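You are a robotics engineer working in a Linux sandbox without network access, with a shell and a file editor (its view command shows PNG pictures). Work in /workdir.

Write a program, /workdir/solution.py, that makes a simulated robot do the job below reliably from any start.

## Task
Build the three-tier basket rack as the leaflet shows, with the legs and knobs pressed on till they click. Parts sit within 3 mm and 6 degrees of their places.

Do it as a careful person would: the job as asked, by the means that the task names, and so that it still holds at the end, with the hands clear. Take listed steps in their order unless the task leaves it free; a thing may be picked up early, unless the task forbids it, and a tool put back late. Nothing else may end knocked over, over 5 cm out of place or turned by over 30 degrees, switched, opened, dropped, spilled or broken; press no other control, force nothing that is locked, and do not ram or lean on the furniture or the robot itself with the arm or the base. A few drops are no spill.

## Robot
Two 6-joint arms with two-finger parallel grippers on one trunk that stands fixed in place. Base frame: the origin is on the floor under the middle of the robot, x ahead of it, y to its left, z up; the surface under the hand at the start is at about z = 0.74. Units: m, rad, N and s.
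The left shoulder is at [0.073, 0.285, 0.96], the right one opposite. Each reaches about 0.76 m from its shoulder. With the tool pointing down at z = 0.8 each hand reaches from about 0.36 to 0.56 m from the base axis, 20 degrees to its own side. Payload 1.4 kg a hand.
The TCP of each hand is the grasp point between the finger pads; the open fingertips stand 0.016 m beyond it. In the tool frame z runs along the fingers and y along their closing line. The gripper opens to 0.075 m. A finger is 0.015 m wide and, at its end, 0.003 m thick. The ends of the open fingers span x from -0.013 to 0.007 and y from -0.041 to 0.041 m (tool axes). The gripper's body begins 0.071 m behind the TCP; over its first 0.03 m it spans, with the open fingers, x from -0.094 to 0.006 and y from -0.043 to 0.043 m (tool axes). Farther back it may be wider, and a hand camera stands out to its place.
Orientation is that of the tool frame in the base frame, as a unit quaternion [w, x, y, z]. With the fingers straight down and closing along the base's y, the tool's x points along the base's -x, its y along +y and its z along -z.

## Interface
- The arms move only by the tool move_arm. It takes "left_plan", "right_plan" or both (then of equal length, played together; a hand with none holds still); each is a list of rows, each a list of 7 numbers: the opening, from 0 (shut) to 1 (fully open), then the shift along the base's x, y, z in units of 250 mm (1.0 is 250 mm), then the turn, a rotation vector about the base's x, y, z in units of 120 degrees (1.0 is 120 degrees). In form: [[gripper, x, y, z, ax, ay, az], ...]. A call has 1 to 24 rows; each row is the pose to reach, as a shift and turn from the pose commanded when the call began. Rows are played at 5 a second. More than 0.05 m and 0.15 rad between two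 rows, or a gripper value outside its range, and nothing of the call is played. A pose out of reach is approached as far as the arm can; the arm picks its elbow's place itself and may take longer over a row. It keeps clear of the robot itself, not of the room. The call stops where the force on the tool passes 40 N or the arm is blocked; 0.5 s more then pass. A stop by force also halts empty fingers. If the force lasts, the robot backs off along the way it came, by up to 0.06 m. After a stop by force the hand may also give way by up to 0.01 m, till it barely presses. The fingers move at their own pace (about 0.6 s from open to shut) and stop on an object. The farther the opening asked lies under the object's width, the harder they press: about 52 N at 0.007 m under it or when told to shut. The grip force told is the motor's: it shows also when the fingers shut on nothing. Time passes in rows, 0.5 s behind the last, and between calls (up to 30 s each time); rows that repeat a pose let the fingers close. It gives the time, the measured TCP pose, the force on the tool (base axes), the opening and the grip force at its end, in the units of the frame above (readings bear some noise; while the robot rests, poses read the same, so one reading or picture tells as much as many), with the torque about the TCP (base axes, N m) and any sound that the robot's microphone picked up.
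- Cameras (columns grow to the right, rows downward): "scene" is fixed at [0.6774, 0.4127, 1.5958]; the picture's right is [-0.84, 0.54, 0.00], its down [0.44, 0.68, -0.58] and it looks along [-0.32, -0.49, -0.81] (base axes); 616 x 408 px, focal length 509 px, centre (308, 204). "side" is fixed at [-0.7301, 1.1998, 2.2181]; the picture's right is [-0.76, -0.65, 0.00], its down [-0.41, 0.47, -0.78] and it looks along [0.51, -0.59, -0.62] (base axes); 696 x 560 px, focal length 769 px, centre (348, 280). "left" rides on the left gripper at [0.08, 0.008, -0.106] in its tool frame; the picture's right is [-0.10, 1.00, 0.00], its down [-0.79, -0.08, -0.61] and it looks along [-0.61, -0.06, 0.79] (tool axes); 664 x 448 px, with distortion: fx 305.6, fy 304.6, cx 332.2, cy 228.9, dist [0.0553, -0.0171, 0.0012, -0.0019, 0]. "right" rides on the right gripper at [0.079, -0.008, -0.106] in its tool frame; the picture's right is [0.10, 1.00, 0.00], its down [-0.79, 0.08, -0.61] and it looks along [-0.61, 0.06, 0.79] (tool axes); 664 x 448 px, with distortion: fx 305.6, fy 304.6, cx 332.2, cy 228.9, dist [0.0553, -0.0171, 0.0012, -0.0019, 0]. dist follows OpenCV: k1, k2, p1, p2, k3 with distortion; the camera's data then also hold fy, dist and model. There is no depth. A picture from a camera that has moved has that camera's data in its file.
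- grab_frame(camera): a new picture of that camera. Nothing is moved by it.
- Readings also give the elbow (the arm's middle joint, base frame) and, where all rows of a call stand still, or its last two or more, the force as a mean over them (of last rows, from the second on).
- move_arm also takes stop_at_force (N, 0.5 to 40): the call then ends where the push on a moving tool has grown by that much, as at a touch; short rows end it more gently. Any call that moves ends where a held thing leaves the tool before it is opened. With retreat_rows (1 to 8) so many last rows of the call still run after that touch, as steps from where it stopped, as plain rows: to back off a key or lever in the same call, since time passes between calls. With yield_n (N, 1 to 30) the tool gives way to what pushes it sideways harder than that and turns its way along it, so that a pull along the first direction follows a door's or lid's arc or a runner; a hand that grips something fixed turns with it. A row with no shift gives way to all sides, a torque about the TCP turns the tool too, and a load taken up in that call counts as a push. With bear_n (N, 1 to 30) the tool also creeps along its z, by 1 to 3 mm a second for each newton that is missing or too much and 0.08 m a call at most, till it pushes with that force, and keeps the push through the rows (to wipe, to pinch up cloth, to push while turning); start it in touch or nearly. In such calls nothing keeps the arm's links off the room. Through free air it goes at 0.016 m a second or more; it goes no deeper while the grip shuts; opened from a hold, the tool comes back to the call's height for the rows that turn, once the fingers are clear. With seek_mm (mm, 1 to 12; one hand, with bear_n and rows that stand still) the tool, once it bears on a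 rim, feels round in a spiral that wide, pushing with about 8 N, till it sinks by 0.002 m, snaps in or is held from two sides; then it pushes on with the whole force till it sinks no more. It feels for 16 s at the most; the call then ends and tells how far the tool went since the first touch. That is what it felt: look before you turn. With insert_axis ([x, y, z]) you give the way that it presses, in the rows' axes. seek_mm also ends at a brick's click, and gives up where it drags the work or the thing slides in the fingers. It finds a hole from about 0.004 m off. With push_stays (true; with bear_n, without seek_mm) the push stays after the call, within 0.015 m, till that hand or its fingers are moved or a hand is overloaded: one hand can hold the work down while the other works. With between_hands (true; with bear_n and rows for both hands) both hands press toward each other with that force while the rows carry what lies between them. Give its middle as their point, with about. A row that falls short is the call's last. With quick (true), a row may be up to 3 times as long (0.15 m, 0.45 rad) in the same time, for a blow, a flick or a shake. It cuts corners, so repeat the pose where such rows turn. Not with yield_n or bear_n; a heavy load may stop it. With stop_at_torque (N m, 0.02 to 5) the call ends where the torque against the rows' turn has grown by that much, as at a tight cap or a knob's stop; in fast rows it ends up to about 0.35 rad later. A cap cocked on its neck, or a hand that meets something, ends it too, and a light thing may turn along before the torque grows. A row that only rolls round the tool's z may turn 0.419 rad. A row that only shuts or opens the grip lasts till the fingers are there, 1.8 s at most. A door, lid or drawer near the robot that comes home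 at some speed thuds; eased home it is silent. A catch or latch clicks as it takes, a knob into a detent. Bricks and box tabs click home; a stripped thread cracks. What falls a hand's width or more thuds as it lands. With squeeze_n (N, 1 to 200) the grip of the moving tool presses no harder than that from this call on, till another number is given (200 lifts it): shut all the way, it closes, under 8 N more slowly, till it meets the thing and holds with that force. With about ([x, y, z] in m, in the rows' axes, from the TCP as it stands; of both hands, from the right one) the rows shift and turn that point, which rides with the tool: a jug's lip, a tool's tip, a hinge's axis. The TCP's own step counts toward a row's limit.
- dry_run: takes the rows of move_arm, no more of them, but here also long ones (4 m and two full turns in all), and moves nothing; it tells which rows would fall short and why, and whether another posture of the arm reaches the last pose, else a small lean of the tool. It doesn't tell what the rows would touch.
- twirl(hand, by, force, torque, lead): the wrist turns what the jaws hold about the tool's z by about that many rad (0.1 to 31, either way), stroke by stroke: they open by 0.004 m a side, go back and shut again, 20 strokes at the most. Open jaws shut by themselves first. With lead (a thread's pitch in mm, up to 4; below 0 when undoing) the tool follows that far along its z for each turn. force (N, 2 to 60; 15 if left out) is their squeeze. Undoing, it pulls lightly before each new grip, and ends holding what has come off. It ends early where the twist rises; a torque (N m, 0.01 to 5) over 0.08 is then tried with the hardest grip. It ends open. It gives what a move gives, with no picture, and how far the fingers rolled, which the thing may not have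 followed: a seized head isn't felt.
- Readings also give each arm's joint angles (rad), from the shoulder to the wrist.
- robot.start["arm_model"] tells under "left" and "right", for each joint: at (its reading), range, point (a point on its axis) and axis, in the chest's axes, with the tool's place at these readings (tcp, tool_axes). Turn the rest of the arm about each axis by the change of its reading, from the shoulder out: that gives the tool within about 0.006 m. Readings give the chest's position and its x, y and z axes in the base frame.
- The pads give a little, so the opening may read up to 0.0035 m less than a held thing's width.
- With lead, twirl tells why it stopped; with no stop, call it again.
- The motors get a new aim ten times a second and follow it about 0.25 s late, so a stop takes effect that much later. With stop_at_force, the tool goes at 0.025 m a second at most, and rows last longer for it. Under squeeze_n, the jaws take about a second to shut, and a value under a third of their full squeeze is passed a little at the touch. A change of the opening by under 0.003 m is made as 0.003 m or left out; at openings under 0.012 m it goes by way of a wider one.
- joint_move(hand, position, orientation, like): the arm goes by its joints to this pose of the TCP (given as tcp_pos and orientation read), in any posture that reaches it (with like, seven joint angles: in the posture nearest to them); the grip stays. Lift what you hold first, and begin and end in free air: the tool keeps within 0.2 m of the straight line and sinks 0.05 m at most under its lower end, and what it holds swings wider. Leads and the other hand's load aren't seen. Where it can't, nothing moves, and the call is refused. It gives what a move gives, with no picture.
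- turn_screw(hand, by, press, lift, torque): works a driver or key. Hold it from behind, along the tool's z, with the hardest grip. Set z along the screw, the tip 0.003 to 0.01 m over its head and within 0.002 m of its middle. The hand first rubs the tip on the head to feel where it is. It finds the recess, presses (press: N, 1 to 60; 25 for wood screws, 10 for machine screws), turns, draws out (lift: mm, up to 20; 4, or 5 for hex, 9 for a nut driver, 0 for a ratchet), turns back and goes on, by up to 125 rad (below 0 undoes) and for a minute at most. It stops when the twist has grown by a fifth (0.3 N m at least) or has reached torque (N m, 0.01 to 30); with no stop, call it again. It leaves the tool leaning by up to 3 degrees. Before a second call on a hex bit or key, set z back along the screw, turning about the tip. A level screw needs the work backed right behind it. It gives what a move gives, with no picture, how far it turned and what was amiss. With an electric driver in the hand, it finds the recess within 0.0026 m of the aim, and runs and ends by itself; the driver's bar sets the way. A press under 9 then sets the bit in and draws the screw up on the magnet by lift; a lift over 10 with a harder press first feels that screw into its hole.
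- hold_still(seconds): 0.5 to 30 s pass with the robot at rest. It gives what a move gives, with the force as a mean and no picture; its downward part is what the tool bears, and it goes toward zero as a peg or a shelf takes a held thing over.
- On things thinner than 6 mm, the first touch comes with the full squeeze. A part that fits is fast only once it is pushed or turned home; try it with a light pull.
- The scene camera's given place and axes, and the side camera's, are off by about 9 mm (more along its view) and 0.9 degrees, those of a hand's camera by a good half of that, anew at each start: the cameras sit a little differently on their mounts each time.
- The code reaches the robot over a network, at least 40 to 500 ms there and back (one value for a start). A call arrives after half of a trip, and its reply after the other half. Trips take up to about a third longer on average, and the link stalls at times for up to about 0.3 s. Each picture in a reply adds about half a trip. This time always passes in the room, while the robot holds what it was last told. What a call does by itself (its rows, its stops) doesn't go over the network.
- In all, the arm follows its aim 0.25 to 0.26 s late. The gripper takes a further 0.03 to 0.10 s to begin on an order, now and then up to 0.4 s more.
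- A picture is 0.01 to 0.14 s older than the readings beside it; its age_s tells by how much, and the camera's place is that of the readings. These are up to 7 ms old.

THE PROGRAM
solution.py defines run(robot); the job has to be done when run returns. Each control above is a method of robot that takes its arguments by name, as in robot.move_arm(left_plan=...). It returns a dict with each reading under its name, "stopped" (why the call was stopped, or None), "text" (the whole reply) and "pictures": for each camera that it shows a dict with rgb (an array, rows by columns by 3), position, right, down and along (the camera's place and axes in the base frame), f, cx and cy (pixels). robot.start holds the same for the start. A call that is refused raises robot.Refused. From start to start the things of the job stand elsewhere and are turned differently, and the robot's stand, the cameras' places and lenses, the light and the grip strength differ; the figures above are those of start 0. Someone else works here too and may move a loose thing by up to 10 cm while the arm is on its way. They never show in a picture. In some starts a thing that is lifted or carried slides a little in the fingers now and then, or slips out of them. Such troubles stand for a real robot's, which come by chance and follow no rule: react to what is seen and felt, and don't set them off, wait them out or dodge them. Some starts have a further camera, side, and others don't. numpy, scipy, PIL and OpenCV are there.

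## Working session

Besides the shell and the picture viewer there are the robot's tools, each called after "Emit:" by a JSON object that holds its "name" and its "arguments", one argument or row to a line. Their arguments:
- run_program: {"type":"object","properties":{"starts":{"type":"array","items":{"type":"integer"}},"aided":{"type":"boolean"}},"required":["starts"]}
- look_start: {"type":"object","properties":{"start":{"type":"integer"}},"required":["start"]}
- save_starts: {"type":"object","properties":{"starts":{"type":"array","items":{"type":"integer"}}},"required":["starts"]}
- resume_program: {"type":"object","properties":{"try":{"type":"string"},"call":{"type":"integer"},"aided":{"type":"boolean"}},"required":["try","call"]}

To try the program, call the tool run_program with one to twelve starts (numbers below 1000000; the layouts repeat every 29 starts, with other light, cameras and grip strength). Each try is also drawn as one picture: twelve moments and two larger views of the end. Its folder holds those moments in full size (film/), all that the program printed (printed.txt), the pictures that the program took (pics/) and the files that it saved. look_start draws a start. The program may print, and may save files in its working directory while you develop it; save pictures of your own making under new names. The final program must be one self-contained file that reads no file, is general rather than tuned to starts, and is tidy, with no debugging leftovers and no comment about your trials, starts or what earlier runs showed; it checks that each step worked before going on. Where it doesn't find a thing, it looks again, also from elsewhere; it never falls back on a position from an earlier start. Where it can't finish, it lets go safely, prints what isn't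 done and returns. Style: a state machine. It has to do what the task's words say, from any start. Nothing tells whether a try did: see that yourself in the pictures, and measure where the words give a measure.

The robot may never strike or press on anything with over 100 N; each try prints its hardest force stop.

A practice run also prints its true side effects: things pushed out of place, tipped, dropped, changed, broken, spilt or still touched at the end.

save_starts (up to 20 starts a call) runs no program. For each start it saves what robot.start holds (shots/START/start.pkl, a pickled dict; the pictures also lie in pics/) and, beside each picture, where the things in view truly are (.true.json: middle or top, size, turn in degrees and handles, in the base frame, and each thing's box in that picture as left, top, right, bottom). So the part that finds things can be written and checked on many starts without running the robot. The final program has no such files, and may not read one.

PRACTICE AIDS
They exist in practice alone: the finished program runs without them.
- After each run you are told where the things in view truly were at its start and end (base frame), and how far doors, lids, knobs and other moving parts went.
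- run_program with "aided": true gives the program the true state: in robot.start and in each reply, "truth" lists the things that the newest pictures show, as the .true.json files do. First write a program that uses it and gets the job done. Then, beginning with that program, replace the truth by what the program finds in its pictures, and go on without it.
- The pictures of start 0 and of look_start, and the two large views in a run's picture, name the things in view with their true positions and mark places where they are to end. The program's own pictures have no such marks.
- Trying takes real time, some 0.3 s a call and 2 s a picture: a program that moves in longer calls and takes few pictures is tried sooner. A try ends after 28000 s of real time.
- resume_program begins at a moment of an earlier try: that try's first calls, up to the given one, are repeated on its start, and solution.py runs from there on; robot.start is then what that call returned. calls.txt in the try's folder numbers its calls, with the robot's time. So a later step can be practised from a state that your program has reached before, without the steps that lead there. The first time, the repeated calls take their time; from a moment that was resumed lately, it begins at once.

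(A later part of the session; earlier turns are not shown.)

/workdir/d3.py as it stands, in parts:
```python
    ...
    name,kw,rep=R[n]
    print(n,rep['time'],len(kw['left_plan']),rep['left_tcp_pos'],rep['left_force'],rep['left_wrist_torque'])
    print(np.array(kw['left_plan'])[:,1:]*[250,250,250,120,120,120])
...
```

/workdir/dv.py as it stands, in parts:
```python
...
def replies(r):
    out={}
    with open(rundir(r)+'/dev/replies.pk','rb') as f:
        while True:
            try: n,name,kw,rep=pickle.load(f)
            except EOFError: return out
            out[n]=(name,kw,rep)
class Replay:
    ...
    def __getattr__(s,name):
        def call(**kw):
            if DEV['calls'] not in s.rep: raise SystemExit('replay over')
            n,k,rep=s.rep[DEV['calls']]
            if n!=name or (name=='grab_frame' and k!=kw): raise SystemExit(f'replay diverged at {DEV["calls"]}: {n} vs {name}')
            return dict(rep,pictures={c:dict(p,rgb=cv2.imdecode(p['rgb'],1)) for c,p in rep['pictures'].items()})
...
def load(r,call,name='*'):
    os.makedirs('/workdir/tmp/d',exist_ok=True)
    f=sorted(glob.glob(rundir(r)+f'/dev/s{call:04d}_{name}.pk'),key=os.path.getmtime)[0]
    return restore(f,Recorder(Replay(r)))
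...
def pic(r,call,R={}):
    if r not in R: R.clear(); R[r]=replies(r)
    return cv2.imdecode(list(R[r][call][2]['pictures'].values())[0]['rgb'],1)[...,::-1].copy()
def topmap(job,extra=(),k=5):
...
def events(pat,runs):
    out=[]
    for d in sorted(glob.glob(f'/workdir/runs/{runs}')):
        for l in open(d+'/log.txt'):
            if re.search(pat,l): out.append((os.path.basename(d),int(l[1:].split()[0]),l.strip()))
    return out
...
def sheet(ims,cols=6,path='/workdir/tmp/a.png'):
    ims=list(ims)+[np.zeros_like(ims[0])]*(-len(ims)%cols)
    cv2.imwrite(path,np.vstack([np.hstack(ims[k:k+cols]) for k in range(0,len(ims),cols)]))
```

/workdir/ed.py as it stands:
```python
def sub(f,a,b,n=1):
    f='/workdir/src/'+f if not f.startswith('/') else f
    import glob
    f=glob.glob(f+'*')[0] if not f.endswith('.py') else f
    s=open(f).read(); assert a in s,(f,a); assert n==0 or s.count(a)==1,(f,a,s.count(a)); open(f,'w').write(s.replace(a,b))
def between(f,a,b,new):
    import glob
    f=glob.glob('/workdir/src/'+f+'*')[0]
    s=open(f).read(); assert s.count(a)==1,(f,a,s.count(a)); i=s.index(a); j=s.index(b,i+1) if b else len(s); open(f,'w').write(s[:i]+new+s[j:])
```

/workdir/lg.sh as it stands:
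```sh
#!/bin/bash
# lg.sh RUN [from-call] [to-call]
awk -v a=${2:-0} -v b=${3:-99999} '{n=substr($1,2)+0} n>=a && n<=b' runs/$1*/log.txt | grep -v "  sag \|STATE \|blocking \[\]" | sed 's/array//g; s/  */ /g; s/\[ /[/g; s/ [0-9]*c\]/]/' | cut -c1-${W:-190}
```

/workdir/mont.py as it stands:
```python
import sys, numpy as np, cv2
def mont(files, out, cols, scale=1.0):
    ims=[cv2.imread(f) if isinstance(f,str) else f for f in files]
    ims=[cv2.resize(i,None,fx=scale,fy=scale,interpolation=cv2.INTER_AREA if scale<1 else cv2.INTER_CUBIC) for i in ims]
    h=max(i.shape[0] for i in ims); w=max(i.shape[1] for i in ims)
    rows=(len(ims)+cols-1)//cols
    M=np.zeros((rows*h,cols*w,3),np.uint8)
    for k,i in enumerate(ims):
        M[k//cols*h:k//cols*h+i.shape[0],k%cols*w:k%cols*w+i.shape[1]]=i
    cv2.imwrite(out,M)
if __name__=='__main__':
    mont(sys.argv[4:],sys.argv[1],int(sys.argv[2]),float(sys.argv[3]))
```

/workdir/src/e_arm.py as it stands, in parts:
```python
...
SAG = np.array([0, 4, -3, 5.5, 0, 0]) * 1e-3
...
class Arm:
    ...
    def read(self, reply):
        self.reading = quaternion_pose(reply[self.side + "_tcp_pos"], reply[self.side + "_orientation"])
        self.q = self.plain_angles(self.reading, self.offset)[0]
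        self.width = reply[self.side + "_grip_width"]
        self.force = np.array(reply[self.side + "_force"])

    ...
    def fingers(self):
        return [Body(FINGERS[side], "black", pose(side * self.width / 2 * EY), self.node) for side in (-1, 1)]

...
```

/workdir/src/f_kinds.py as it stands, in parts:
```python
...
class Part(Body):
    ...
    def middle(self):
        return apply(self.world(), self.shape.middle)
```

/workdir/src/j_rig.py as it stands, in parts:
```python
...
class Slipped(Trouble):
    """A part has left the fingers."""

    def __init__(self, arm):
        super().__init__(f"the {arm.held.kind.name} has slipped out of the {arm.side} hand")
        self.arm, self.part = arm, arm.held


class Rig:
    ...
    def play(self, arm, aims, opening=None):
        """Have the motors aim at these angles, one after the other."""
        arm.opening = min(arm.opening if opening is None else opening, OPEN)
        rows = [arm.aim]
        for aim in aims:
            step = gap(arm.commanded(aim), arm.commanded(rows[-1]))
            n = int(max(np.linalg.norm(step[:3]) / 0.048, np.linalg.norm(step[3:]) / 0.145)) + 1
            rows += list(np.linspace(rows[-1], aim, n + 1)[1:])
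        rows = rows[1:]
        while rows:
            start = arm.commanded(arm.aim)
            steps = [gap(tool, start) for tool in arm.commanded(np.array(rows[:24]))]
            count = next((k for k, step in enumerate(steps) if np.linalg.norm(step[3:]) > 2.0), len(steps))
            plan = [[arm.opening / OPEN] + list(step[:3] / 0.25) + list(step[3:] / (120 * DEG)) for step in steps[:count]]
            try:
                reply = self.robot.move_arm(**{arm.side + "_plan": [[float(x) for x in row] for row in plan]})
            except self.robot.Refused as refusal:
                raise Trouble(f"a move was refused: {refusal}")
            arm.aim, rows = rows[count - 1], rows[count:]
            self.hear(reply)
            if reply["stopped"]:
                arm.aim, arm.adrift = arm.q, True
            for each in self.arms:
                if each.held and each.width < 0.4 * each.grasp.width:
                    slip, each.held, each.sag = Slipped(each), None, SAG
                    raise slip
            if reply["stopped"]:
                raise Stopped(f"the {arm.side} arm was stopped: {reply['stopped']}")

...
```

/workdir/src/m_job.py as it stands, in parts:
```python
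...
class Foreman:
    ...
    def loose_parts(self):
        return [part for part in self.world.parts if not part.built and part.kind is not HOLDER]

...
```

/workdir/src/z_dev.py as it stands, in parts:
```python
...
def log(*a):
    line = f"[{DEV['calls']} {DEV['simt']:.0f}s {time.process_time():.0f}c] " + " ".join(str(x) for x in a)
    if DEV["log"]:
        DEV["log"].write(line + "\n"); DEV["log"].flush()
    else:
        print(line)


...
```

View /workdir/tmp/a.png

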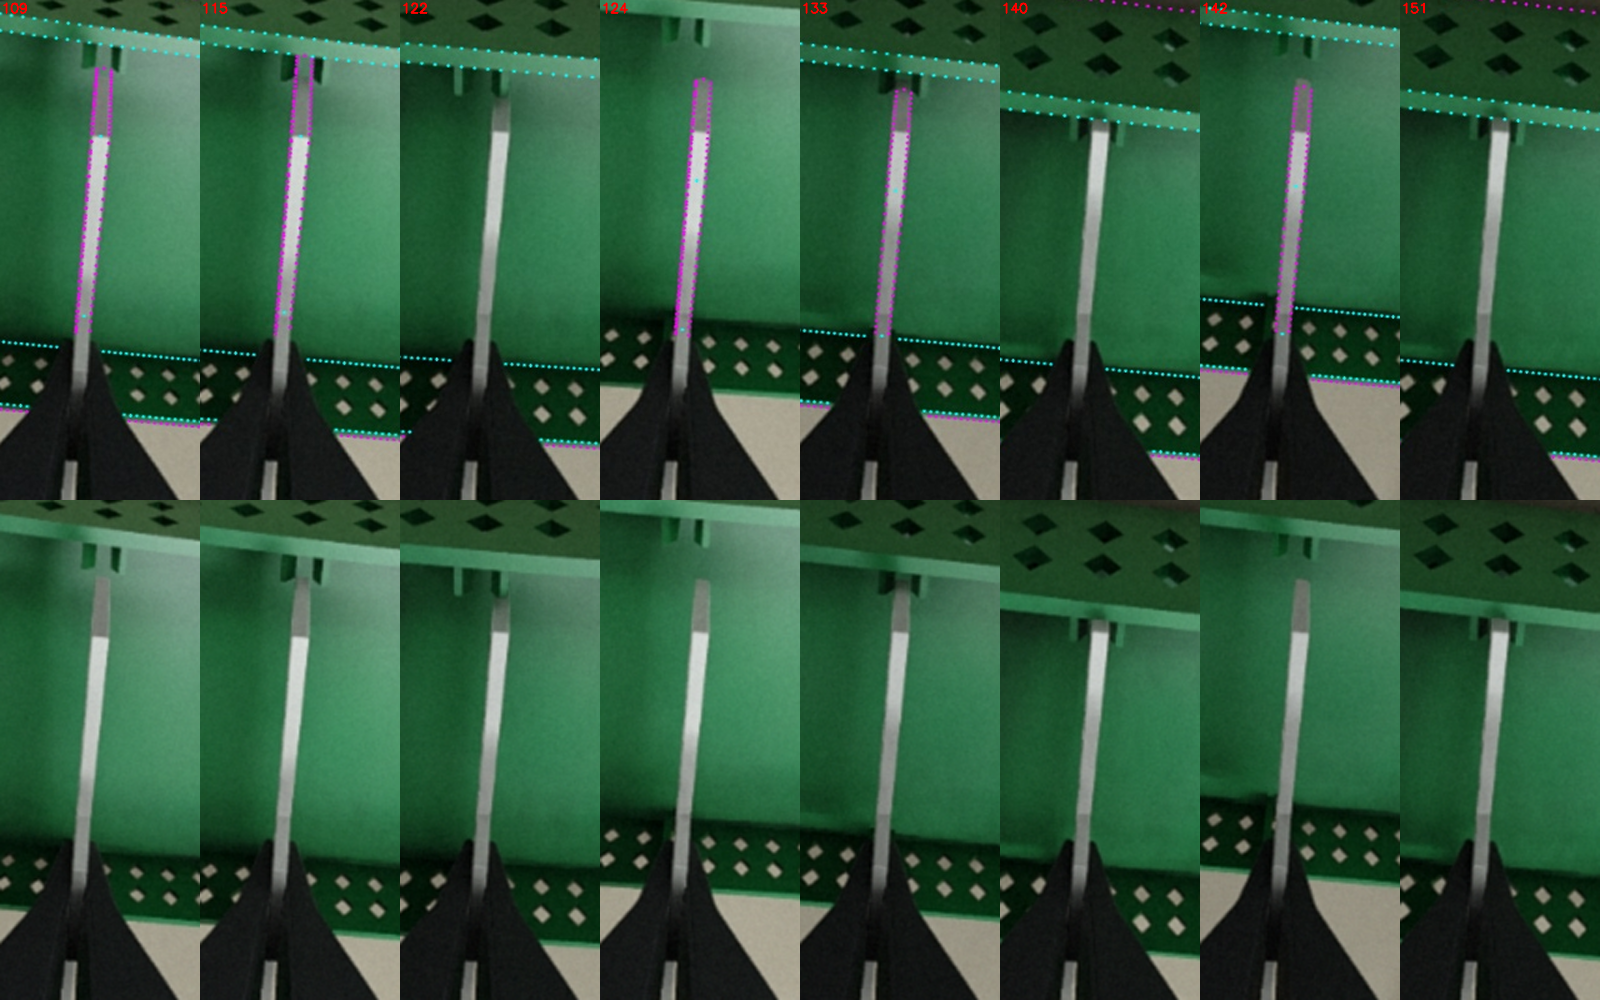

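```bash
cd /workdir; cat > tmp/t.py <<'E'
exec(open('dv.py').read())
num=lambda s:[float(x) for x in re.findall(r'-?\d+\.?\d*',s)]
rows=[]
for d in sorted(glob.glob('runs/02[0-4]*')):
    L=open(d+'/log.txt').read().split('\n'); cur=None
    for l in L:
        if ' PLAN ' in l:
            if not (cur and cur['open'] and 'c0.0 at' in l):
                cur=dict(run=d[5:],kind=l.split('PLAN ')[1].split()[1],held=[],down=[],open=True,call=l.split()[0],pr=[],p='pass' in l); rows.append(cur)
        elif cur:
            if '  held ' in l: cur['held'].append(num(l.split('[')[-1]))
            if '] down ' in l: cur['down'].append(num(l.split('[')[2])[:6])
            if 'PRINT' in l: cur['pr'].append(l.split('PRINT ')[1][:30])
D=[r for r in rows if r['kind']=='divider' and r['held']]
print(len(D),'dividers; passes',sum(r['p'] for r in D))
for r in D:
    h=np.array(r['held']); t=h.sum(0)
    if len(r['down'])!=1 or r['down'][0][2]>5 or abs(t[4])>2.5 or abs(t[[0,2]]).max()>3: print(r['run'],r['call'],'first',h[0][[0,2,4]],'total',t[[0,2,4]],'down z',[round(x[2]) for x in r['down']][:6],r['pr'][:2])
H=np.array([r['held'][0] for r in D]); print('first: median',np.median(H,0),'mad',1.48*np.median(abs(H-np.median(H,0)),0))
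print('big slides, others')
for r in rows:
    if r['kind'] in('leg','basket','cup','knob'):
        for k,h in enumerate(r['held']):
            if np.hypot(h[0],h[2])>4.5 and k<2: print(r['run'],r['call'],r['kind'],k,np.array(h)[[0,2,4]])
E
python3 tmp/t.py
```

```text
50 dividers; passes 0
023_start18 [125 first [ 1.94  4.31 -4.15] total [ 1.58  5.57 -4.06] down z [0] []
023_start23 [444 first [ 0.27 -1.64 -0.09] total [ 0.33 -2.19 -2.99] down z [27, 32, 1] []
024_start35 [211 first [-0.61 -0.51  0.53] total [-0.88  3.19  2.24] down z [2] []
024_start46 [100 first [ 0.84  0.9  -0.08] total [ 9.69 26.9  64.44] down z [24, 17, 17, 17, 20, 26] ['the divider has slid in the fi', "the green basket isn't where i"]
024_start46 [315 first [ 0.48 -0.13  1.25] total [19.12 18.7   4.7 ] down z [26, 15, 6, 10] ['the divider has slid in the fi', 'the divider has slid in the fi']
024_start52 [152 first [-0.77 -0.04 -2.6 ] total [-1.04  0.77 16.39] down z [23, -1] ['the divider has slid in the fi']
024_start53 [292 first [-0.02 -0.57  0.02] total [-0.1  -0.19  0.37] down z [31] []
first: median [ 0.11  0.09 -0.29  0.15 -0.38 -0.01] mad [0.55 0.04 0.77 0.13 0.75 0.16]
big slides, others
023_start23 [531 leg 1 [ 3.86 -3.98 -2.16]
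023_start24 [43 cup 0 [ 2.28 -7.02  0.43]
023_start3 [362 leg 1 [-2.65 -7.65  6.17]
023_start5 [314 leg 0 [-3.79  6.24 -1.53]
023_start5 [341 leg 1 [ 4.41 -8.73 -0.91]
024_start30 [53 basket 1 [ 0.86  4.79 -1.12]
024_start30 [335 leg 0 [ 4.62  4.17 -3.12]
024_start31 [104 leg 0 [-10.07   6.54  -1.16]
024_start31 [298 leg 1 [-2.46  5.08  2.91]
024_start39 [472 cup 0 [ 1.07  5.08 -1.94]
```

```bash
cd /workdir; python3 - <<'E'
from ed import *
sub('j_','''    """A part has left the fingers."""

    def __init__(self, arm):
        super().__init__(f"the {arm.held.kind.name} has slipped out of the {arm.side} hand")
        self.arm, self.part = arm, arm.held
''','''    """A part has left the fingers."""
    arm = part = None
''')
sub('j_','''                    slip, each.held, each.sag = Slipped(each), None, SAG
''','''                    slip = Slipped(f"the {each.held.kind.name} has slipped out of the {each.side} hand")
                    slip.arm, slip.part, each.held, each.sag = each, each.held, None, SAG
''')
E
W=200 ./lg.sh 024_start33 | grep "PLAN\|PRINT\|site\|missing" | head -24 | cut -c1-150; W=200 ./lg.sh 024_start33 431 445; W=200 ./lg.sh 024_start52 | grep "PLAN\|PRINT\|site\|raked" | head -40 | cut -c1-150
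cat > tmp/t.py <<'E'
exec(open('dv.py').read())
ims=[]
for r,n in (('024_start33',431),('024_start52',None)):
    if n is None: n=events('no way to bring',r)[0][1]
    job,_=load(r,n); ims.append(topmap(job))
    print([(p.kind.name,p.middle()[:2]*1e3//1,round(p.credits,2)) for p in job.foreman.loose_parts()])
sheet(ims,1)
E
python3 tmp/t.py
```

```text
[26 65s] site [0.47 -0.06] 80.0
[26 65s] PLAN blue cup r c0.4 at[411. 47. 768.] tilt0 -> spot r c0.2 at[398. -290. 768.] tilt0 grasp [0. -4. 28.] [0. 0. -1.]
[39 106s] PLAN green basket r c0.4 at[455. -192. 773.] tilt0 -> spot r c0.4 at[451. -152. 773.] tilt0 grasp [93. -2. 33.] [0. 0. -1.]
[52 130s] PLAN white divider r c0.3 at[348. -424. 784.] tilt9 -> SEAT r c0.3 at[467. -62. 782.] tilt9 grasp [-3. 0. 36.] [0.16 0. -0.99]
[72 172s] PLAN white leg l c0.9 at[335. 124. 760.] tilt27 -> SEAT l c1.2 at[535. 24. 834.] tilt63 grasp [-11. 0. 52.] [0.89 0. -0.45]
[89 216s] PLAN white leg l c0.9 at[273. 208. 760.] tilt27 -> SEAT l c1.3 at[509. -151. 834.] tilt63 grasp [-11. 0. 52.] [0.89 0. -0.45]
[110 266s] PLAN white leg l c1.2 at[333. 65. 759.] tilt36 -> SEAT l c1.0 at[388. -131. 836.] tilt54 grasp [-10. 0. 54.] [0.81 0. -0.59]
[144 344s] PLAN white leg l c0.6 at[410. 227. 760.] tilt0 -> pass l c0.1 at[458. 176. 831.] tilt32 r c0.5 at[433. 156. 831.] tilt79 -> SEAT r c0.2 at[
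[172 410s] PLAN yellow basket l c0.5 at[541. 255. 772.] tilt18 -> SEAT l c0.5 at[477. 30. 873.] tilt18 grasp [93. 2. 32.] [0. -0.31 -0.95]
[193 453s] PLAN white divider r c0.4 at[314. -433. 784.] tilt18 -> SEAT r c0.3 at[462. -63. 883.] tilt18 grasp [2. 0. 36.] [-0.31 0. -0.95]
[214 497s] PLAN black knob r c1.3 at[608. -50. 759.] tilt36 -> spot r c0.9 at[273. 49. 759.] tilt36 grasp [-8. 0. 19.] [0.59 0. -0.81]
[217 506s] PRINT there is no room to grip the knob that way
[217 506s] PLAN black knob r c2.1 at[610. -48. 758.] tilt45 -> spot r c1.1 at[270. 37. 758.] tilt45 grasp [-9. 0. 18.] [0.71 0. -0.71]
[230 536s] PLAN white leg l c1.2 at[430. 151. 759.] tilt36 -> SEAT l c1.0 at[527. 20. 937.] tilt54 grasp [-10. 0. 54.] [0.81 0. -0.59]
[247 580s] PLAN white leg l c0.6 at[451. 301. 760.] tilt0 -> pass l c0.2 at[342. 143. 834.] tilt34 r c0.8 at[326. 117. 840.] tilt60 -> SEAT r c0.2 at[
[278 651s] PLAN white leg l c1.0 at[367. 52. 760.] tilt10 -> pass l c0.3 at[343. -52. 864.] tilt57 r c0.6 at[327. -86. 887.] tilt59 -> SEAT r c0.2 at[
[307 719s] PLAN white leg r c0.9 at[342. -109. 760.] tilt10 -> pass r c0.6 at[328. -200. 930.] tilt44 l c0.4 at[319. -171. 942.] tilt56 -> SEAT l c0.3
[334 786s] PLAN red basket r c0.6 at[602. -490. 771.] tilt27 -> SEAT r c0.6 at[443. -157. 974.] tilt27 grasp [93. -4. 31.] [0. 0.45 -0.89]
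[356 831s] PLAN white divider r c0.7 at[278. -440. 783.] tilt36 -> SEAT r c0.5 at[460. -65. 984.] tilt36 grasp [-4. 0. 35.] [0.59 0. -0.81]
[374 871s] PLAN black knob r c0.7 at[489. -263. 760.] tilt27 -> SEAT r c0.6 at[502. -166. 1005.] tilt27 grasp [-7. 0. 20.] [0.45 0. -0.89]
[392 912s] PLAN black knob l c1.2 at[273. 54. 758.] tilt45 -> SEAT l c0.9 at[531. 18. 1003.] tilt45 grasp [-9. 0. 18.] [0.71 0. -0.71]
[413 960s] PLAN black knob l c0.7 at[282. -167. 760.] tilt27 -> SEAT l c0.7 at[413. 38. 1005.] tilt27 grasp [-7. 0. 20.] [0.45 0. -0.89]
[431 1000s] PLAN black knob r c1.2 at[615. -98. 761.] tilt36 -> spot r c1.0 at[428. -384. 761.] tilt36 grasp [3. 0. 21.] [-0.59 0. -0.81]
[435 1011s] PRINT there is no room to grip the knob that way
[431 1000s] aside knob 4.896095473049813
[431 1000s] PLAN black knob r c1.2 at[615. -98. 761.] tilt36 -> spot r c1.0 at[428. -384. 761.] tilt36 grasp [3. 0. 21.] [-0.59 0. -0.81]
[435 1011s] focus knob shown 1.00 score 0.90 edges 0.85 [4.7 -0.38 0. -0. -0. -0. ] [-0. 0. -3.85 -0.03 0.29 0. ]
[435 1011s] PRINT there is no room to grip the knob that way
[435 1011s] PRINT there is no way to bring a black knob to its place
[435 1011s] missing [('knob', 'black')]
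[438 1022s] PRINT there is no way to bring a black knob to its place
[438 1022s] missing [('knob', 'black')]
[440 1027s] PRINT there is no way to bring a black knob to its place
[440 1027s] missing [('knob', 'black')]
[443 1036s] PRINT there is no way to bring a black knob to its place
[443 1036s] missing [('knob', 'black')]
[22 42s] site [0.46 -0.09] 90.0
[22 42s] PLAN blue cup r c0.4 at[420. -19. 768.] tilt9 -> spot r c0.5 at[394. -273. 768.] tilt9 grasp [-3. -17. 28.] [0.16 0. -0.99]
[36 85s] PLAN black knob r c0.5 at[485. -186. 759.] tilt0 -> spot r c0.5 at[479. -284. 759.] tilt0 grasp [-2. 0. 19.] [0. 0. -1.]
[49 108s] PLAN green basket r c0.5 at[472. -64. 772.] tilt9 -> spot r c0.4 at[457. 2. 772.] tilt9 grasp [93. 2. 32.] [0. -0.16 -0.99]
[63 133s] PLAN RAKE leg [631. 67.] r c4.5 at[654. 82. 756.] tilt47 roll98 pull35 beyond37
[68 147s] raked [4.71 2.2 8.17 0.59 -1.65 -0.06] [6.2 3.5 -2.2]
[73 158s] PLAN RAKE leg [618. 59.] r c4.5 at[628. 66. 757.] tilt41 roll68 pull35 beyond21
[79 174s] raked [2.62 1.74 4.69 0.22 -0.85 -0.3 ] [5.2 3.4 -1.7]
[84 187s] PLAN white leg l c0.8 at[547. 67. 759.] tilt18 -> spot l c1.1 at[540. 373. 759.] tilt18 grasp [-10. 0. 35.] [0.95 0. 0.31]
[97 215s] PLAN RAKE leg [593. 59.] l c3.1 at[613. 50. 758.] tilt20 roll95 pull60 beyond26
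[104 235s] raked [9.44 -4.36 10.74 -0.93 -2.32 0.11] [6.2 -3.1 -0.3]
[106 238s] PLAN RAKE knob [740. -166.] r c3.9 at[758. -162. 756.] tilt47 roll-96 pull60 beyond28
[114 259s] raked [4.4 0.55 9.8 0.56 -1.94 0.18] [5.8 0.6 -2.3]
[120 272s] PLAN RAKE leg [748. -74.] r c4.3 at[755. -72. 753.] tilt59 roll-87 pull60 beyond18
[127 291s] raked [-0.78 0.87 0.77 0.21 -0.37 0.21] [5. 1.6 -3.6]
[131 299s] PLAN RAKE leg [753. -76.] r c4.4 at[755. -75. 753.] tilt59 roll-87 pull60 beyond14
[136 314s] raked [1.76 2.91 6.3 0.42 -1.31 0.45] [4.5 1.6 -1.9]
[141 326s] PLAN RAKE leg [755. -87.] r c4.4 at[758. -87. 753.] tilt59 roll-87 pull60 beyond14
[148 346s] raked [-0.12 0.11 -0.05 0.01 0.05 0.32] [4.7 1.5 -3.5]
[152 353s] PLAN white divider r c0.3 at[416. -415. 784.] tilt9 -> SEAT r c0.3 at[458. -87. 782.] tilt9 grasp [2. 0. 36.] [-0.16 0. -0.99]
[172 398s] PRINT the divider has slid in the fingers
[172 398s] PLAN white divider r c0.0 at[458. -85. 840.] tilt6 -> SEAT r c1.0 at[453. -86. 781.] tilt20 grasp [5. 0. 35.] [-0.34 -0.01 -0.94]
[186 420s] PLAN white leg l c1.1 at[571. 79. 760.] tilt10 -> pass l c0.2 at[417. 94. 836.] tilt35 r c0.4 at[393. 73. 842.] tilt67 -> SEAT r c0.2 at[51
[217 484s] PLAN white leg l c1.2 at[533. 385. 759.] tilt36 -> SEAT l c1.0 at[505. 8. 836.] tilt54 grasp [-10. 0. 54.] [0.81 0. -0.59]
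[238 529s] PLAN white leg l c0.6 at[357. 89. 760.] tilt0 -> pass l c0.2 at[437. 156. 830.] tilt17 r c0.5 at[415. 132. 829.] tilt73 -> SEAT r c0.2 at[3
[265 589s] PLAN white leg l c0.6 at[426. 68. 760.] tilt9 -> pass l c0.3 at[446. 122. 842.] tilt64 r c0.8 at[433. 89. 855.] tilt69 -> SEAT r c0.2 at[39
[296 653s] PLAN black knob l c0.8 at[362. -163. 762.] tilt9 -> spot l c0.6 at[385. 101. 762.] tilt9 grasp [-1. 0. 22.] [-0.16 0. -0.99]
[311 687s] PLAN yellow basket l c0.6 at[494. 243. 772.] tilt18 -> SEAT l c0.6 at[448. 4. 873.] tilt18 grasp [93. 2. 32.] [0. -0.31 -0.95]
[335 728s] PLAN white divider r c0.4 at[453. -417. 784.] tilt18 -> SEAT r c0.3 at[448. -93. 883.] tilt18 grasp [2. 0. 36.] [-0.31 0. -0.95]
[354 764s] PLAN white leg r c1.6 at[563. -158. 760.] tilt27 -> SEAT r c1.3 at[501. -184. 905.] tilt63 grasp [-11. 0. 21.] [0.89 0. -0.45]
[357 772s] PRINT there is no room to grip the leg that way
[357 772s] PLAN white leg l c0.7 at[416. 306. 760.] tilt0 -> pass l c0.2 at[324. -159. 854.] tilt56 r c0.5 at[339. -187. 883.] tilt42 -> SEAT r c0.4 a
[402 867s] PLAN white leg r c1.6 at[563. -158. 760.] tilt27 -> SEAT r c1.3 at[502. -181. 904.] tilt63 grasp [-11. 0. 21.] [0.89 0. -0.45]
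[405 877s] PRINT there is no room to grip the leg that way
[405 877s] PLAN white leg r c1.4 at[568. -186. 760.] tilt18 -> spot r c1.1 at[605. -171. 760.] tilt18 grasp [-11. 0. 51.] [0.95 0. -0.31]
[417 897s] PLAN white leg r c1.2 at[609. -140. 760.] tilt27 -> SEAT r c1.3 at[502. -181. 904.] tilt63 grasp [-11. 0. 21.] [0.89 0. -0.45]
[437 937s] PRINT there is no way to bring a white leg to its place
[440 945s] PRINT there is no way to bring a white leg to its place
[449 969s] PRINT there is no way to bring a white leg to its place
[452 977s] PRINT there is no way to bring a white leg to its place
[('cup', array([267., -51.]), np.float64(1.33)), ('knob', array([615., -94.]), np.float64(1.68)), ('cup', array([ 402., -283.]), np.float64(1.77))]
[('basket', array([ 621., -381.]), np.float64(2.04)), ('cup', array([420., 158.]), np.float64(1.19)), ('leg', array([728.,  71.]), np.float64(2.53)), ('knob', array([ 374., -436.]), np.float64(1.33)), ('cup', array([ 415., -277.]), np.float64(1.33)), ('knob', array([ 483., -282.]), np.float64(2.25)), ('knob', array([ 693., -169.]), np.float64(2.38)), ('leg', array([767., -87.]), np.float64(0.61)), ('knob', array([383., 104.]), np.float64(0.6))]
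```

View /workdir/tmp/a.png

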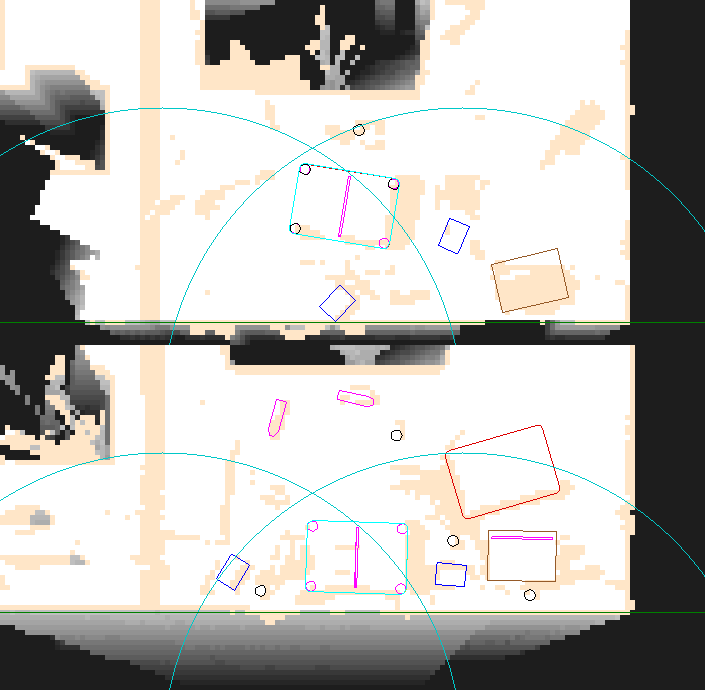

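```bash
cd /workdir; W=200 ./lg.sh 024_start52 118 152 | grep -v "missing"; cat > tmp/t.py <<'E'
exec(open('dv.py').read())
r='024_start52'
R=replies(r)
ns=[n for n in range(120,152) if n in R and R[n][0]=='grab_frame']
print(ns)
ims=[]
for n in ns[:12]:
    f=glob.glob(f'runs/{r}/dev/v{n:04d}_*'); im=cv2.resize(cv2.imread(f[0]),(664,448)) if f else pic(r,n)
    im=cv2.resize(im[40:340,130:530],(400,300)); cv2.putText(im,str(n),(2,20),0,.7,(0,0,255),2); ims.append(im)
sheet(ims,4)
E
python3 tmp/t.py
```

```text
[120 272s] PLAN RAKE leg [748. -74.] r c4.3 at[755. -72. 753.] tilt59 roll-87 pull60 beyond18
[125 283s] focus leg shown 0.80 score 0.57 edges 0.76 [1.25 4.02 -0. 0. -0. 0.25] [0. 0. 0. 0.02 -0.03 -0. ]
[127 291s] raked [-0.78 0.87 0.77 0.21 -0.37 0.21] [5. 1.6 -3.6]
[131 299s] PLAN RAKE leg [753. -76.] r c4.4 at[755. -75. 753.] tilt59 roll-87 pull60 beyond14
[134 307s] focus leg shown 0.91 score 0.88 edges 0.88 [-0.29 -1.4 0. 0. -0. 0.04] [0. 0. -2.68 0.05 -0.06 -0. ]
[136 314s] raked [1.76 2.91 6.3 0.42 -1.31 0.45] [4.5 1.6 -1.9]
[141 326s] PLAN RAKE leg [755. -87.] r c4.4 at[758. -87. 753.] tilt59 roll-87 pull60 beyond14
[145 337s] focus leg shown 0.80 score 0.63 edges 0.79 [1.26 4.39 0. -0. 0. 0.5 ] [0. 0. -0.07 0.05 -0.04 -0. ]
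[148 346s] raked [-0.12 0.11 -0.05 0.01 0.05 0.32] [4.7 1.5 -3.5]
[152 353s] PLAN white divider r c0.3 at[416. -415. 784.] tilt9 -> SEAT r c0.3 at[458. -87. 782.] tilt9 grasp [2. 0. 36.] [-0.16 0. -0.99]
[120, 125, 129, 131, 134, 138, 141, 145, 150]
```

View /workdir/tmp/a.png

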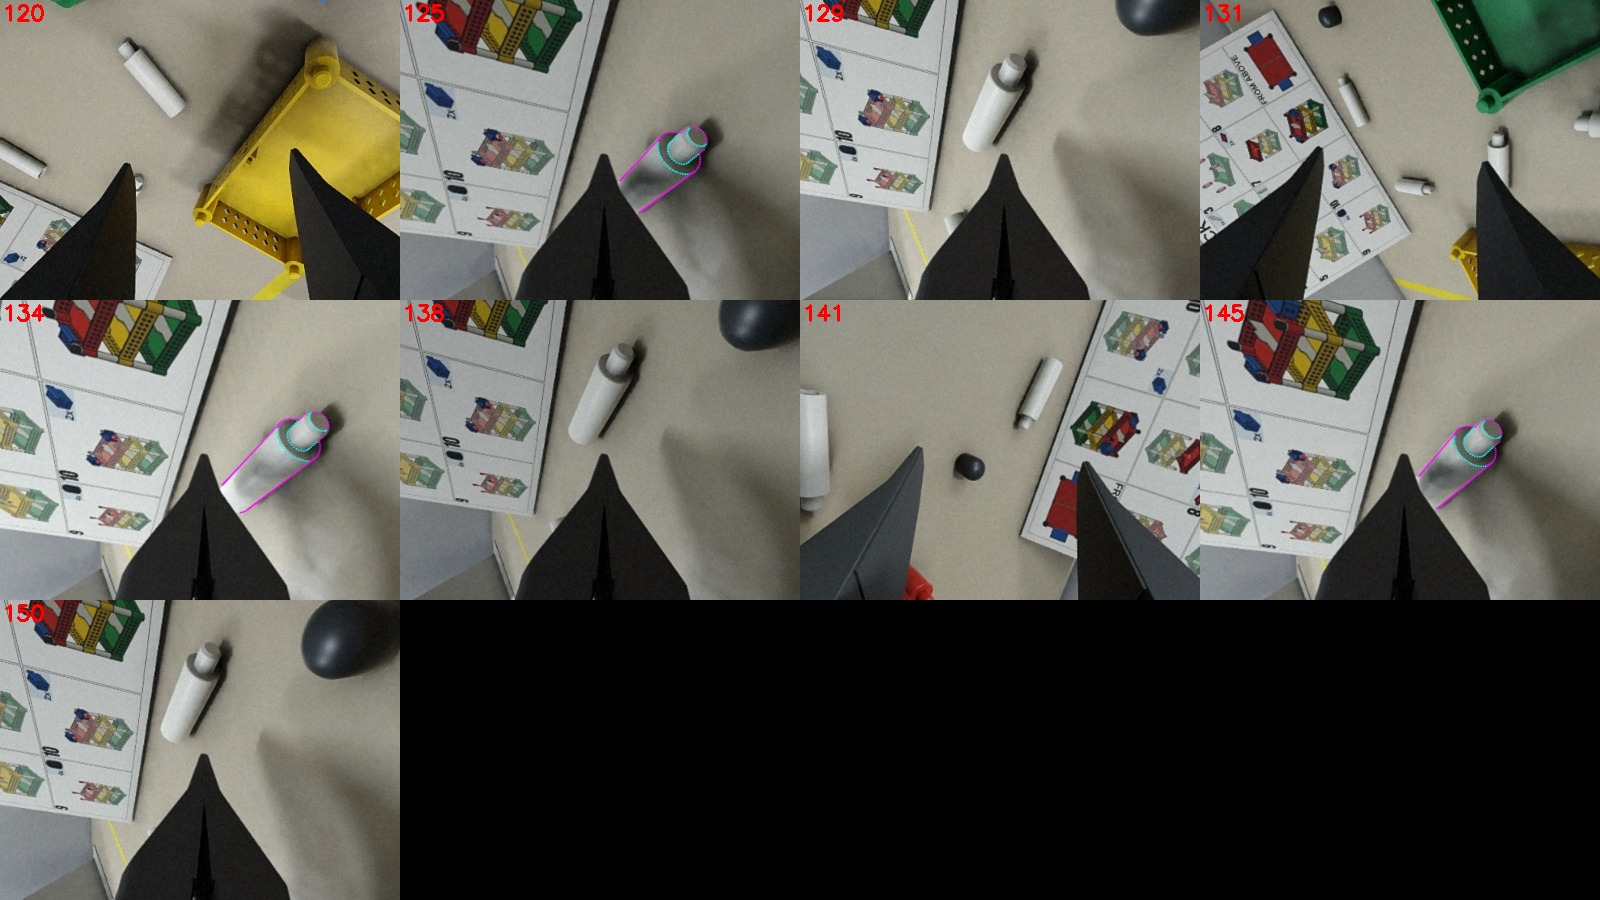

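```bash
cd /workdir; cat > tmp/t.py <<'E'
exec(open('dv.py').read())
for r,n in (('024_start43',206),('024_start30',337)):
    R=replies(r)
    for k in (n-2,n-1,n):
        name,kw,rep=R[k]
        if name=='move_arm': print(k,list(kw),len(list(kw.values())[0]),rep['left_joint angles'],rep['left_tcp_pos'])
    print(np.array(list(R[n][1].values())[0])[:12,1:]*([250]*3+[120]*3))
E
python3 tmp/t.py; W=200 ./lg.sh 024_start43 196 212; cat src/b_shape.py
```

```text
204 ['left_plan'] 8 [-0.182, 1.216, 0.0, 1.004, 1.396, 1.194, 0.012] [0.4209, 0.3032, 0.7681]
205 ['left_plan'] 2 [-0.18, 1.216, 0.0, 1.004, 1.396, 1.194, 0.01] [0.4209, 0.303, 0.7681]
206 ['left_plan'] 6 [-0.204, 1.244, 0.0, 0.846, 1.532, 1.203, -0.009] [0.4317, 0.3159, 0.792]
[[ 0.62  6.54  3.28  0.1   0.82 -0.05]
 [ 3.82 10.35 10.72  0.09  0.83 -0.05]
 [ 7.03 14.15 18.16  0.09  0.83 -0.04]
 [10.23 17.95 25.6   0.09  0.83 -0.04]
 [12.54 20.62 30.79  0.09  0.84 -0.04]
 [13.43 21.75 33.03  0.09  0.84 -0.04]]
335 ['left_plan'] 8 [-0.281, 0.796, 0.0, 1.745, 0.014, 1.497, 1.363] [0.5749, 0.3916, 0.7742]
336 ['left_plan'] 18 [-0.007, 0.869, 0.0, 1.141, 0.859, 1.578, -0.332] [0.5533, 0.3194, 0.8377]
337 ['left_plan'] 23 [0.227, 1.199, 0.0, 0.284, 1.494, 1.653, -1.429] [0.5965, 0.235, 0.9035]
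[[  1.9   -4.69   4.43   2.32   1.1   -6.74]
 [  4.01  -9.69   9.07   4.59   2.2  -13.52]
 [  6.31 -15.04  13.88   6.78   3.3  -20.33]
 [  8.73 -20.81  18.83   8.92   4.4  -27.17]
 [ 11.24 -27.04  23.88  10.99   5.49 -34.04]
 [ 13.76 -33.76  28.98  13.     6.58 -40.94]
 [ 16.25 -41.01  34.1   14.95   7.66 -47.87]
 [ 18.61 -48.81  39.2   16.83   8.74 -54.83]
 [ 20.78 -57.15  44.24  18.65   9.8  -61.81]
 [ 22.68 -66.05  49.18  20.39  10.86 -68.83]
 [ 24.22 -75.49  54.01  22.07  11.91 -75.87]
 [ 25.33 -85.44  58.68  23.67  12.95 -82.94]]
[196 503s] held leg shown 0.78 score 0.76 edges 0.87 [-0.26 -0.05 0.38 -0.02 0.66 0.11]
[196 503s] rack shown 0.31 score 0.84 edges 0.73 [([0.7 , 0.56, 0. , 0. , 0. , -0.22]), ([-0.18, -0.14, -0.34, -0.06, -0.14, 0.01])]
[196 503s] aligned [-1.7 1.93 -3.65 1.3 0.65 -0. ]
[198 507s] held leg shown 0.78 score 0.73 edges 0.80 [-0.2 -0.03 0.14 0.02 0.98 -0.01]
[199 510s] PRINT the leg has slid in the fingers
[199 510s] aside leg 4.795682366731137
[199 510s] PLAN white leg l c0.0 at[355. -102. 864.] tilt65 -> spot l c0.8 at[416. 310. 768.] tilt31 grasp [-20. 0. 53.] [0.91 -0.01 -0.41]
[202 520s] held leg shown 0.77 score 0.90 edges 1.00 [1.35 0.03 -1.06 0.21 -3.01 -0.49]
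[204 524s] laid [2.02 0.38 -0.66 0.13 -0.47 0.4 ]
[207 527s] focus leg shown 1.00 score 0.84 edges 0.95 [-0.43 1.83 -0. 0. -0. 0.47] [-0. 0. 0.64 0.01 0.07 -0. ]
[207 527s] PLAN white leg r c1.0 at[534. -362. 760.] tilt27 -> SEAT r c1.3 at[359. 50. 803.] tilt63 grasp [-11. 0. 21.] [0.89 0. -0.45]
[210 538s] focus leg shown 1.00 score 0.95 edges 1.00 [-0.66 -1.14 0. 0. -0. -0.14] [0. -0. -0.7 -0.07 0. -0. ]
[210 538s] restance [-0.72 -1.12 0. 0. -0. -0.14]
[211 542s] at grasp [0.11 -0.53 -0.83 -0.13 -0.03 -0.13]
[212 543s] closed 18.700000000000003 20.0
# ---------------------------------------------------------------- shapes

def ring(x, y, z, radius, count=16):
    a = np.arange(count) * 2 * math.pi / count
    return np.stack([x + radius * np.cos(a), y + radius * np.sin(a), np.full(count, float(z))], 1)


class Shape:
    """A union of convex solids, upright cylinders and domes, with sample points on its edges (sizes in mm)."""

    def __init__(self, step=2.0):
        self.step = step
        self.hulls, self.cylinders, self.domes, self.pieces = [], [], [], []
        self.points, self.tangents, self.limbs = [], [], []

    def line(self, a, b):
        a, b = np.array(a, float), np.array(b, float)
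        n = int(np.linalg.norm(b - a) / self.step)
        for k in range(n):
            self.points.append(a + (b - a) * (k + 0.5) / n)
            self.tangents.append(unit(b - a))

    def circle(self, x, y, z, radius):
        n = int(2 * math.pi * radius / self.step * 1.3)
        for a in np.arange(n) * 2 * math.pi / n:
            self.points.append([x + radius * math.cos(a), y + radius * math.sin(a), z])
            self.tangents.append([-math.sin(a), math.cos(a), 0])

    def hull(self, corners):
        corners = np.array(corners, float)
        planes = ConvexHull(corners).equations
        self.hulls.append(planes[np.unique(planes.round(4), axis=0, return_index=True)[1]])
        self.pieces.append(corners * MM)

    def prism(self, near, far, edges=True):
        self.hull(list(near) + list(far))
        for k in range(len(near) if edges else 0):
            self.line(near[k - 1], near[k])
            self.line(far[k - 1], far[k])
            self.line(near[k], far[k])

    def box(self, xs, ys, zs, edges=True):
        plan = [(xs[0], ys[0]), (xs[1], ys[0]), (xs[1], ys[1]), (xs[0], ys[1])]
        self.prism([(x, y, zs[0]) for x, y in plan], [(x, y, zs[1]) for x, y in plan], edges)

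    def cylinder(self, x, y, zs, radius, rims=(True, True)):
        self.cylinders.append((x, y, zs[0], zs[1], radius))
        self.pieces.append(np.vstack([ring(x, y, z, radius) for z in zs]) * MM)
        n = int((zs[1] - zs[0]) / self.step * 1.3)
        self.limbs += [(x, y, zs[0] + (zs[1] - zs[0]) * (k + 0.5) / n, radius) for k in range(n)]
        for z, rim in zip(zs, rims):
            if rim:
                self.circle(x, y, z, radius)

    def dome(self, z, radius, height):
        """An ellipsoid on the z axis."""
        self.domes.append((np.array([0, 0, z]) * MM, np.array([radius, radius, height]) * MM))
        self.pieces.append(np.vstack([ring(0, 0, z + height * math.sin(a), radius * math.cos(a))
                                      for a in np.arange(0, 81, 20) * DEG]) * MM)

    def finish(self):
        most = max([len(h) for h in self.hulls], default=0)
        self.hulls = np.array([np.vstack([h] + [h[:1]] * (most - len(h))) * [1, 1, 1, MM] for h in self.hulls])
        self.cylinders = np.array(self.cylinders, float).reshape(-1, 5) * MM
        self.points = np.array(self.points, float).reshape(-1, 3) * MM
        self.tangents = np.array(self.tangents, float).reshape(-1, 3)
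        self.limbs = np.array(self.limbs, float).reshape(-1, 4) * MM
        self.corners = np.vstack(self.pieces)
        self.low, self.high = self.corners.min(0), self.corners.max(0)
        self.middle = (self.low + self.high) / 2
        self.radius = np.linalg.norm(self.high - self.middle)
        return self

    def edges(self, eye):
        """Points and tangents of the sharp edges, and of the round surfaces' outlines as seen from eye."""
        points, tangents = [self.points], [self.tangents]
        if len(self.limbs):
            axis, radius = self.limbs[:, :3], self.limbs[:, 3:]
            to_eye = (eye - axis) * [1, 1, 0]
            cos = np.minimum(radius / np.maximum(np.linalg.norm(to_eye, axis=1, keepdims=True), 1e-6), 1)
            for side in (-1, 1):
                points.append(axis + radius * (unit(to_eye) * cos + side * cross(EZ, unit(to_eye)) * np.sqrt(1 - cos ** 2)))
                tangents.append(np.tile(EZ, (len(axis), 1)))
        for centre, radii in self.domes:
            to_eye = (eye - centre) / radii
            cos, around = min(1 / np.linalg.norm(to_eye), 1), ring(0, 0, 0, 1, 70) @ turn_onto(EZ, to_eye).T
            points.append(centre + (unit(to_eye) * cos + around * math.sqrt(1 - cos * cos)) * radii)
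            tangents.append(unit(cross(to_eye, around) * radii))
        return np.vstack(points), np.vstack(tangents)

    def in_sight(self, eye):
        """The edge points and tangents that the shape itself doesn't hide from eye."""
        points, tangents = self.edges(eye)
        ok = self.hit(eye, points - eye) > 1 - 0.0005 / np.linalg.norm(points - eye, axis=1)
        return points[ok], tangents[ok]

    def hit(self, eye, rays):
        """For each ray eye + t * ray, the least t at which it meets the shape (inf for none)."""
        first = np.full(len(rays), np.inf)
        to_middle = self.middle - eye
        miss = to_middle @ to_middle - (rays @ to_middle) ** 2 / (rays * rays).sum(1)
        near = np.flatnonzero(miss < self.radius ** 2)
        if not len(near):
            return first
        d = rays[near]
        best = np.full(len(d), np.inf)
        with np.errstate(divide="ignore", invalid="ignore"):
            for planes in self.hulls:
                rate = planes[:, :3] @ d.T
                t = -(planes[:, :3] @ eye + planes[:, 3])[:, None] / rate
                enter, leave = np.where(rate < 0, t, 0).max(0), np.where(rate > 0, t, np.inf).min(0)
                best = np.where(enter < leave, np.minimum(best, enter), best)
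            a = d[:, 0] ** 2 + d[:, 1] ** 2
            for x, y, z0, z1, radius in self.cylinders:
                ox, oy = eye[0] - x, eye[1] - y
                b = d[:, 0] * ox + d[:, 1] * oy
                root = np.sqrt(b * b - a * (ox * ox + oy * oy - radius * radius))
                t0, t1 = (z0 - eye[2]) / d[:, 2], (z1 - eye[2]) / d[:, 2]
                enter = np.maximum(np.maximum((-b - root) / a, np.minimum(t0, t1)), 0)
                leave = np.minimum((-b + root) / a, np.maximum(t0, t1))
                best = np.where(enter < leave, np.minimum(best, enter), best)
            for centre, radii in self.domes:
                o, e = (eye - centre) / radii, d / radii
                a, b = (e * e).sum(1), e @ o
                best = np.fmin(best, (-b - np.sqrt(b * b - a * (o @ o - 1))) / a)
        first[near] = best
        return first

    def distance(self, points):
        """About how far each point lies outside the shape (below 0 inside)."""
        best = np.full(len(points), np.inf)
        for planes in self.hulls:
            depth = planes[:, :3] @ points.T + planes[:, 3:]
            most = depth.max(0)
            if len(planes) == 6:
                most = np.where(most > 0, np.sqrt((np.maximum(depth, 0) ** 2).sum(0)), most)
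            best = np.minimum(best, most)
        for x, y, z0, z1, radius in self.cylinders:
            across = np.hypot(points[:, 0] - x, points[:, 1] - y) - radius
            along = np.maximum(z0 - points[:, 2], points[:, 2] - z1)
            best = np.minimum(best, np.where((across > 0) & (along > 0), np.hypot(across, along),
                                             np.maximum(across, along)))
        for centre, radii in self.domes:
            best = np.minimum(best, (np.linalg.norm((points - centre) / radii, axis=1) - 1) * radii[2])
        return best
```

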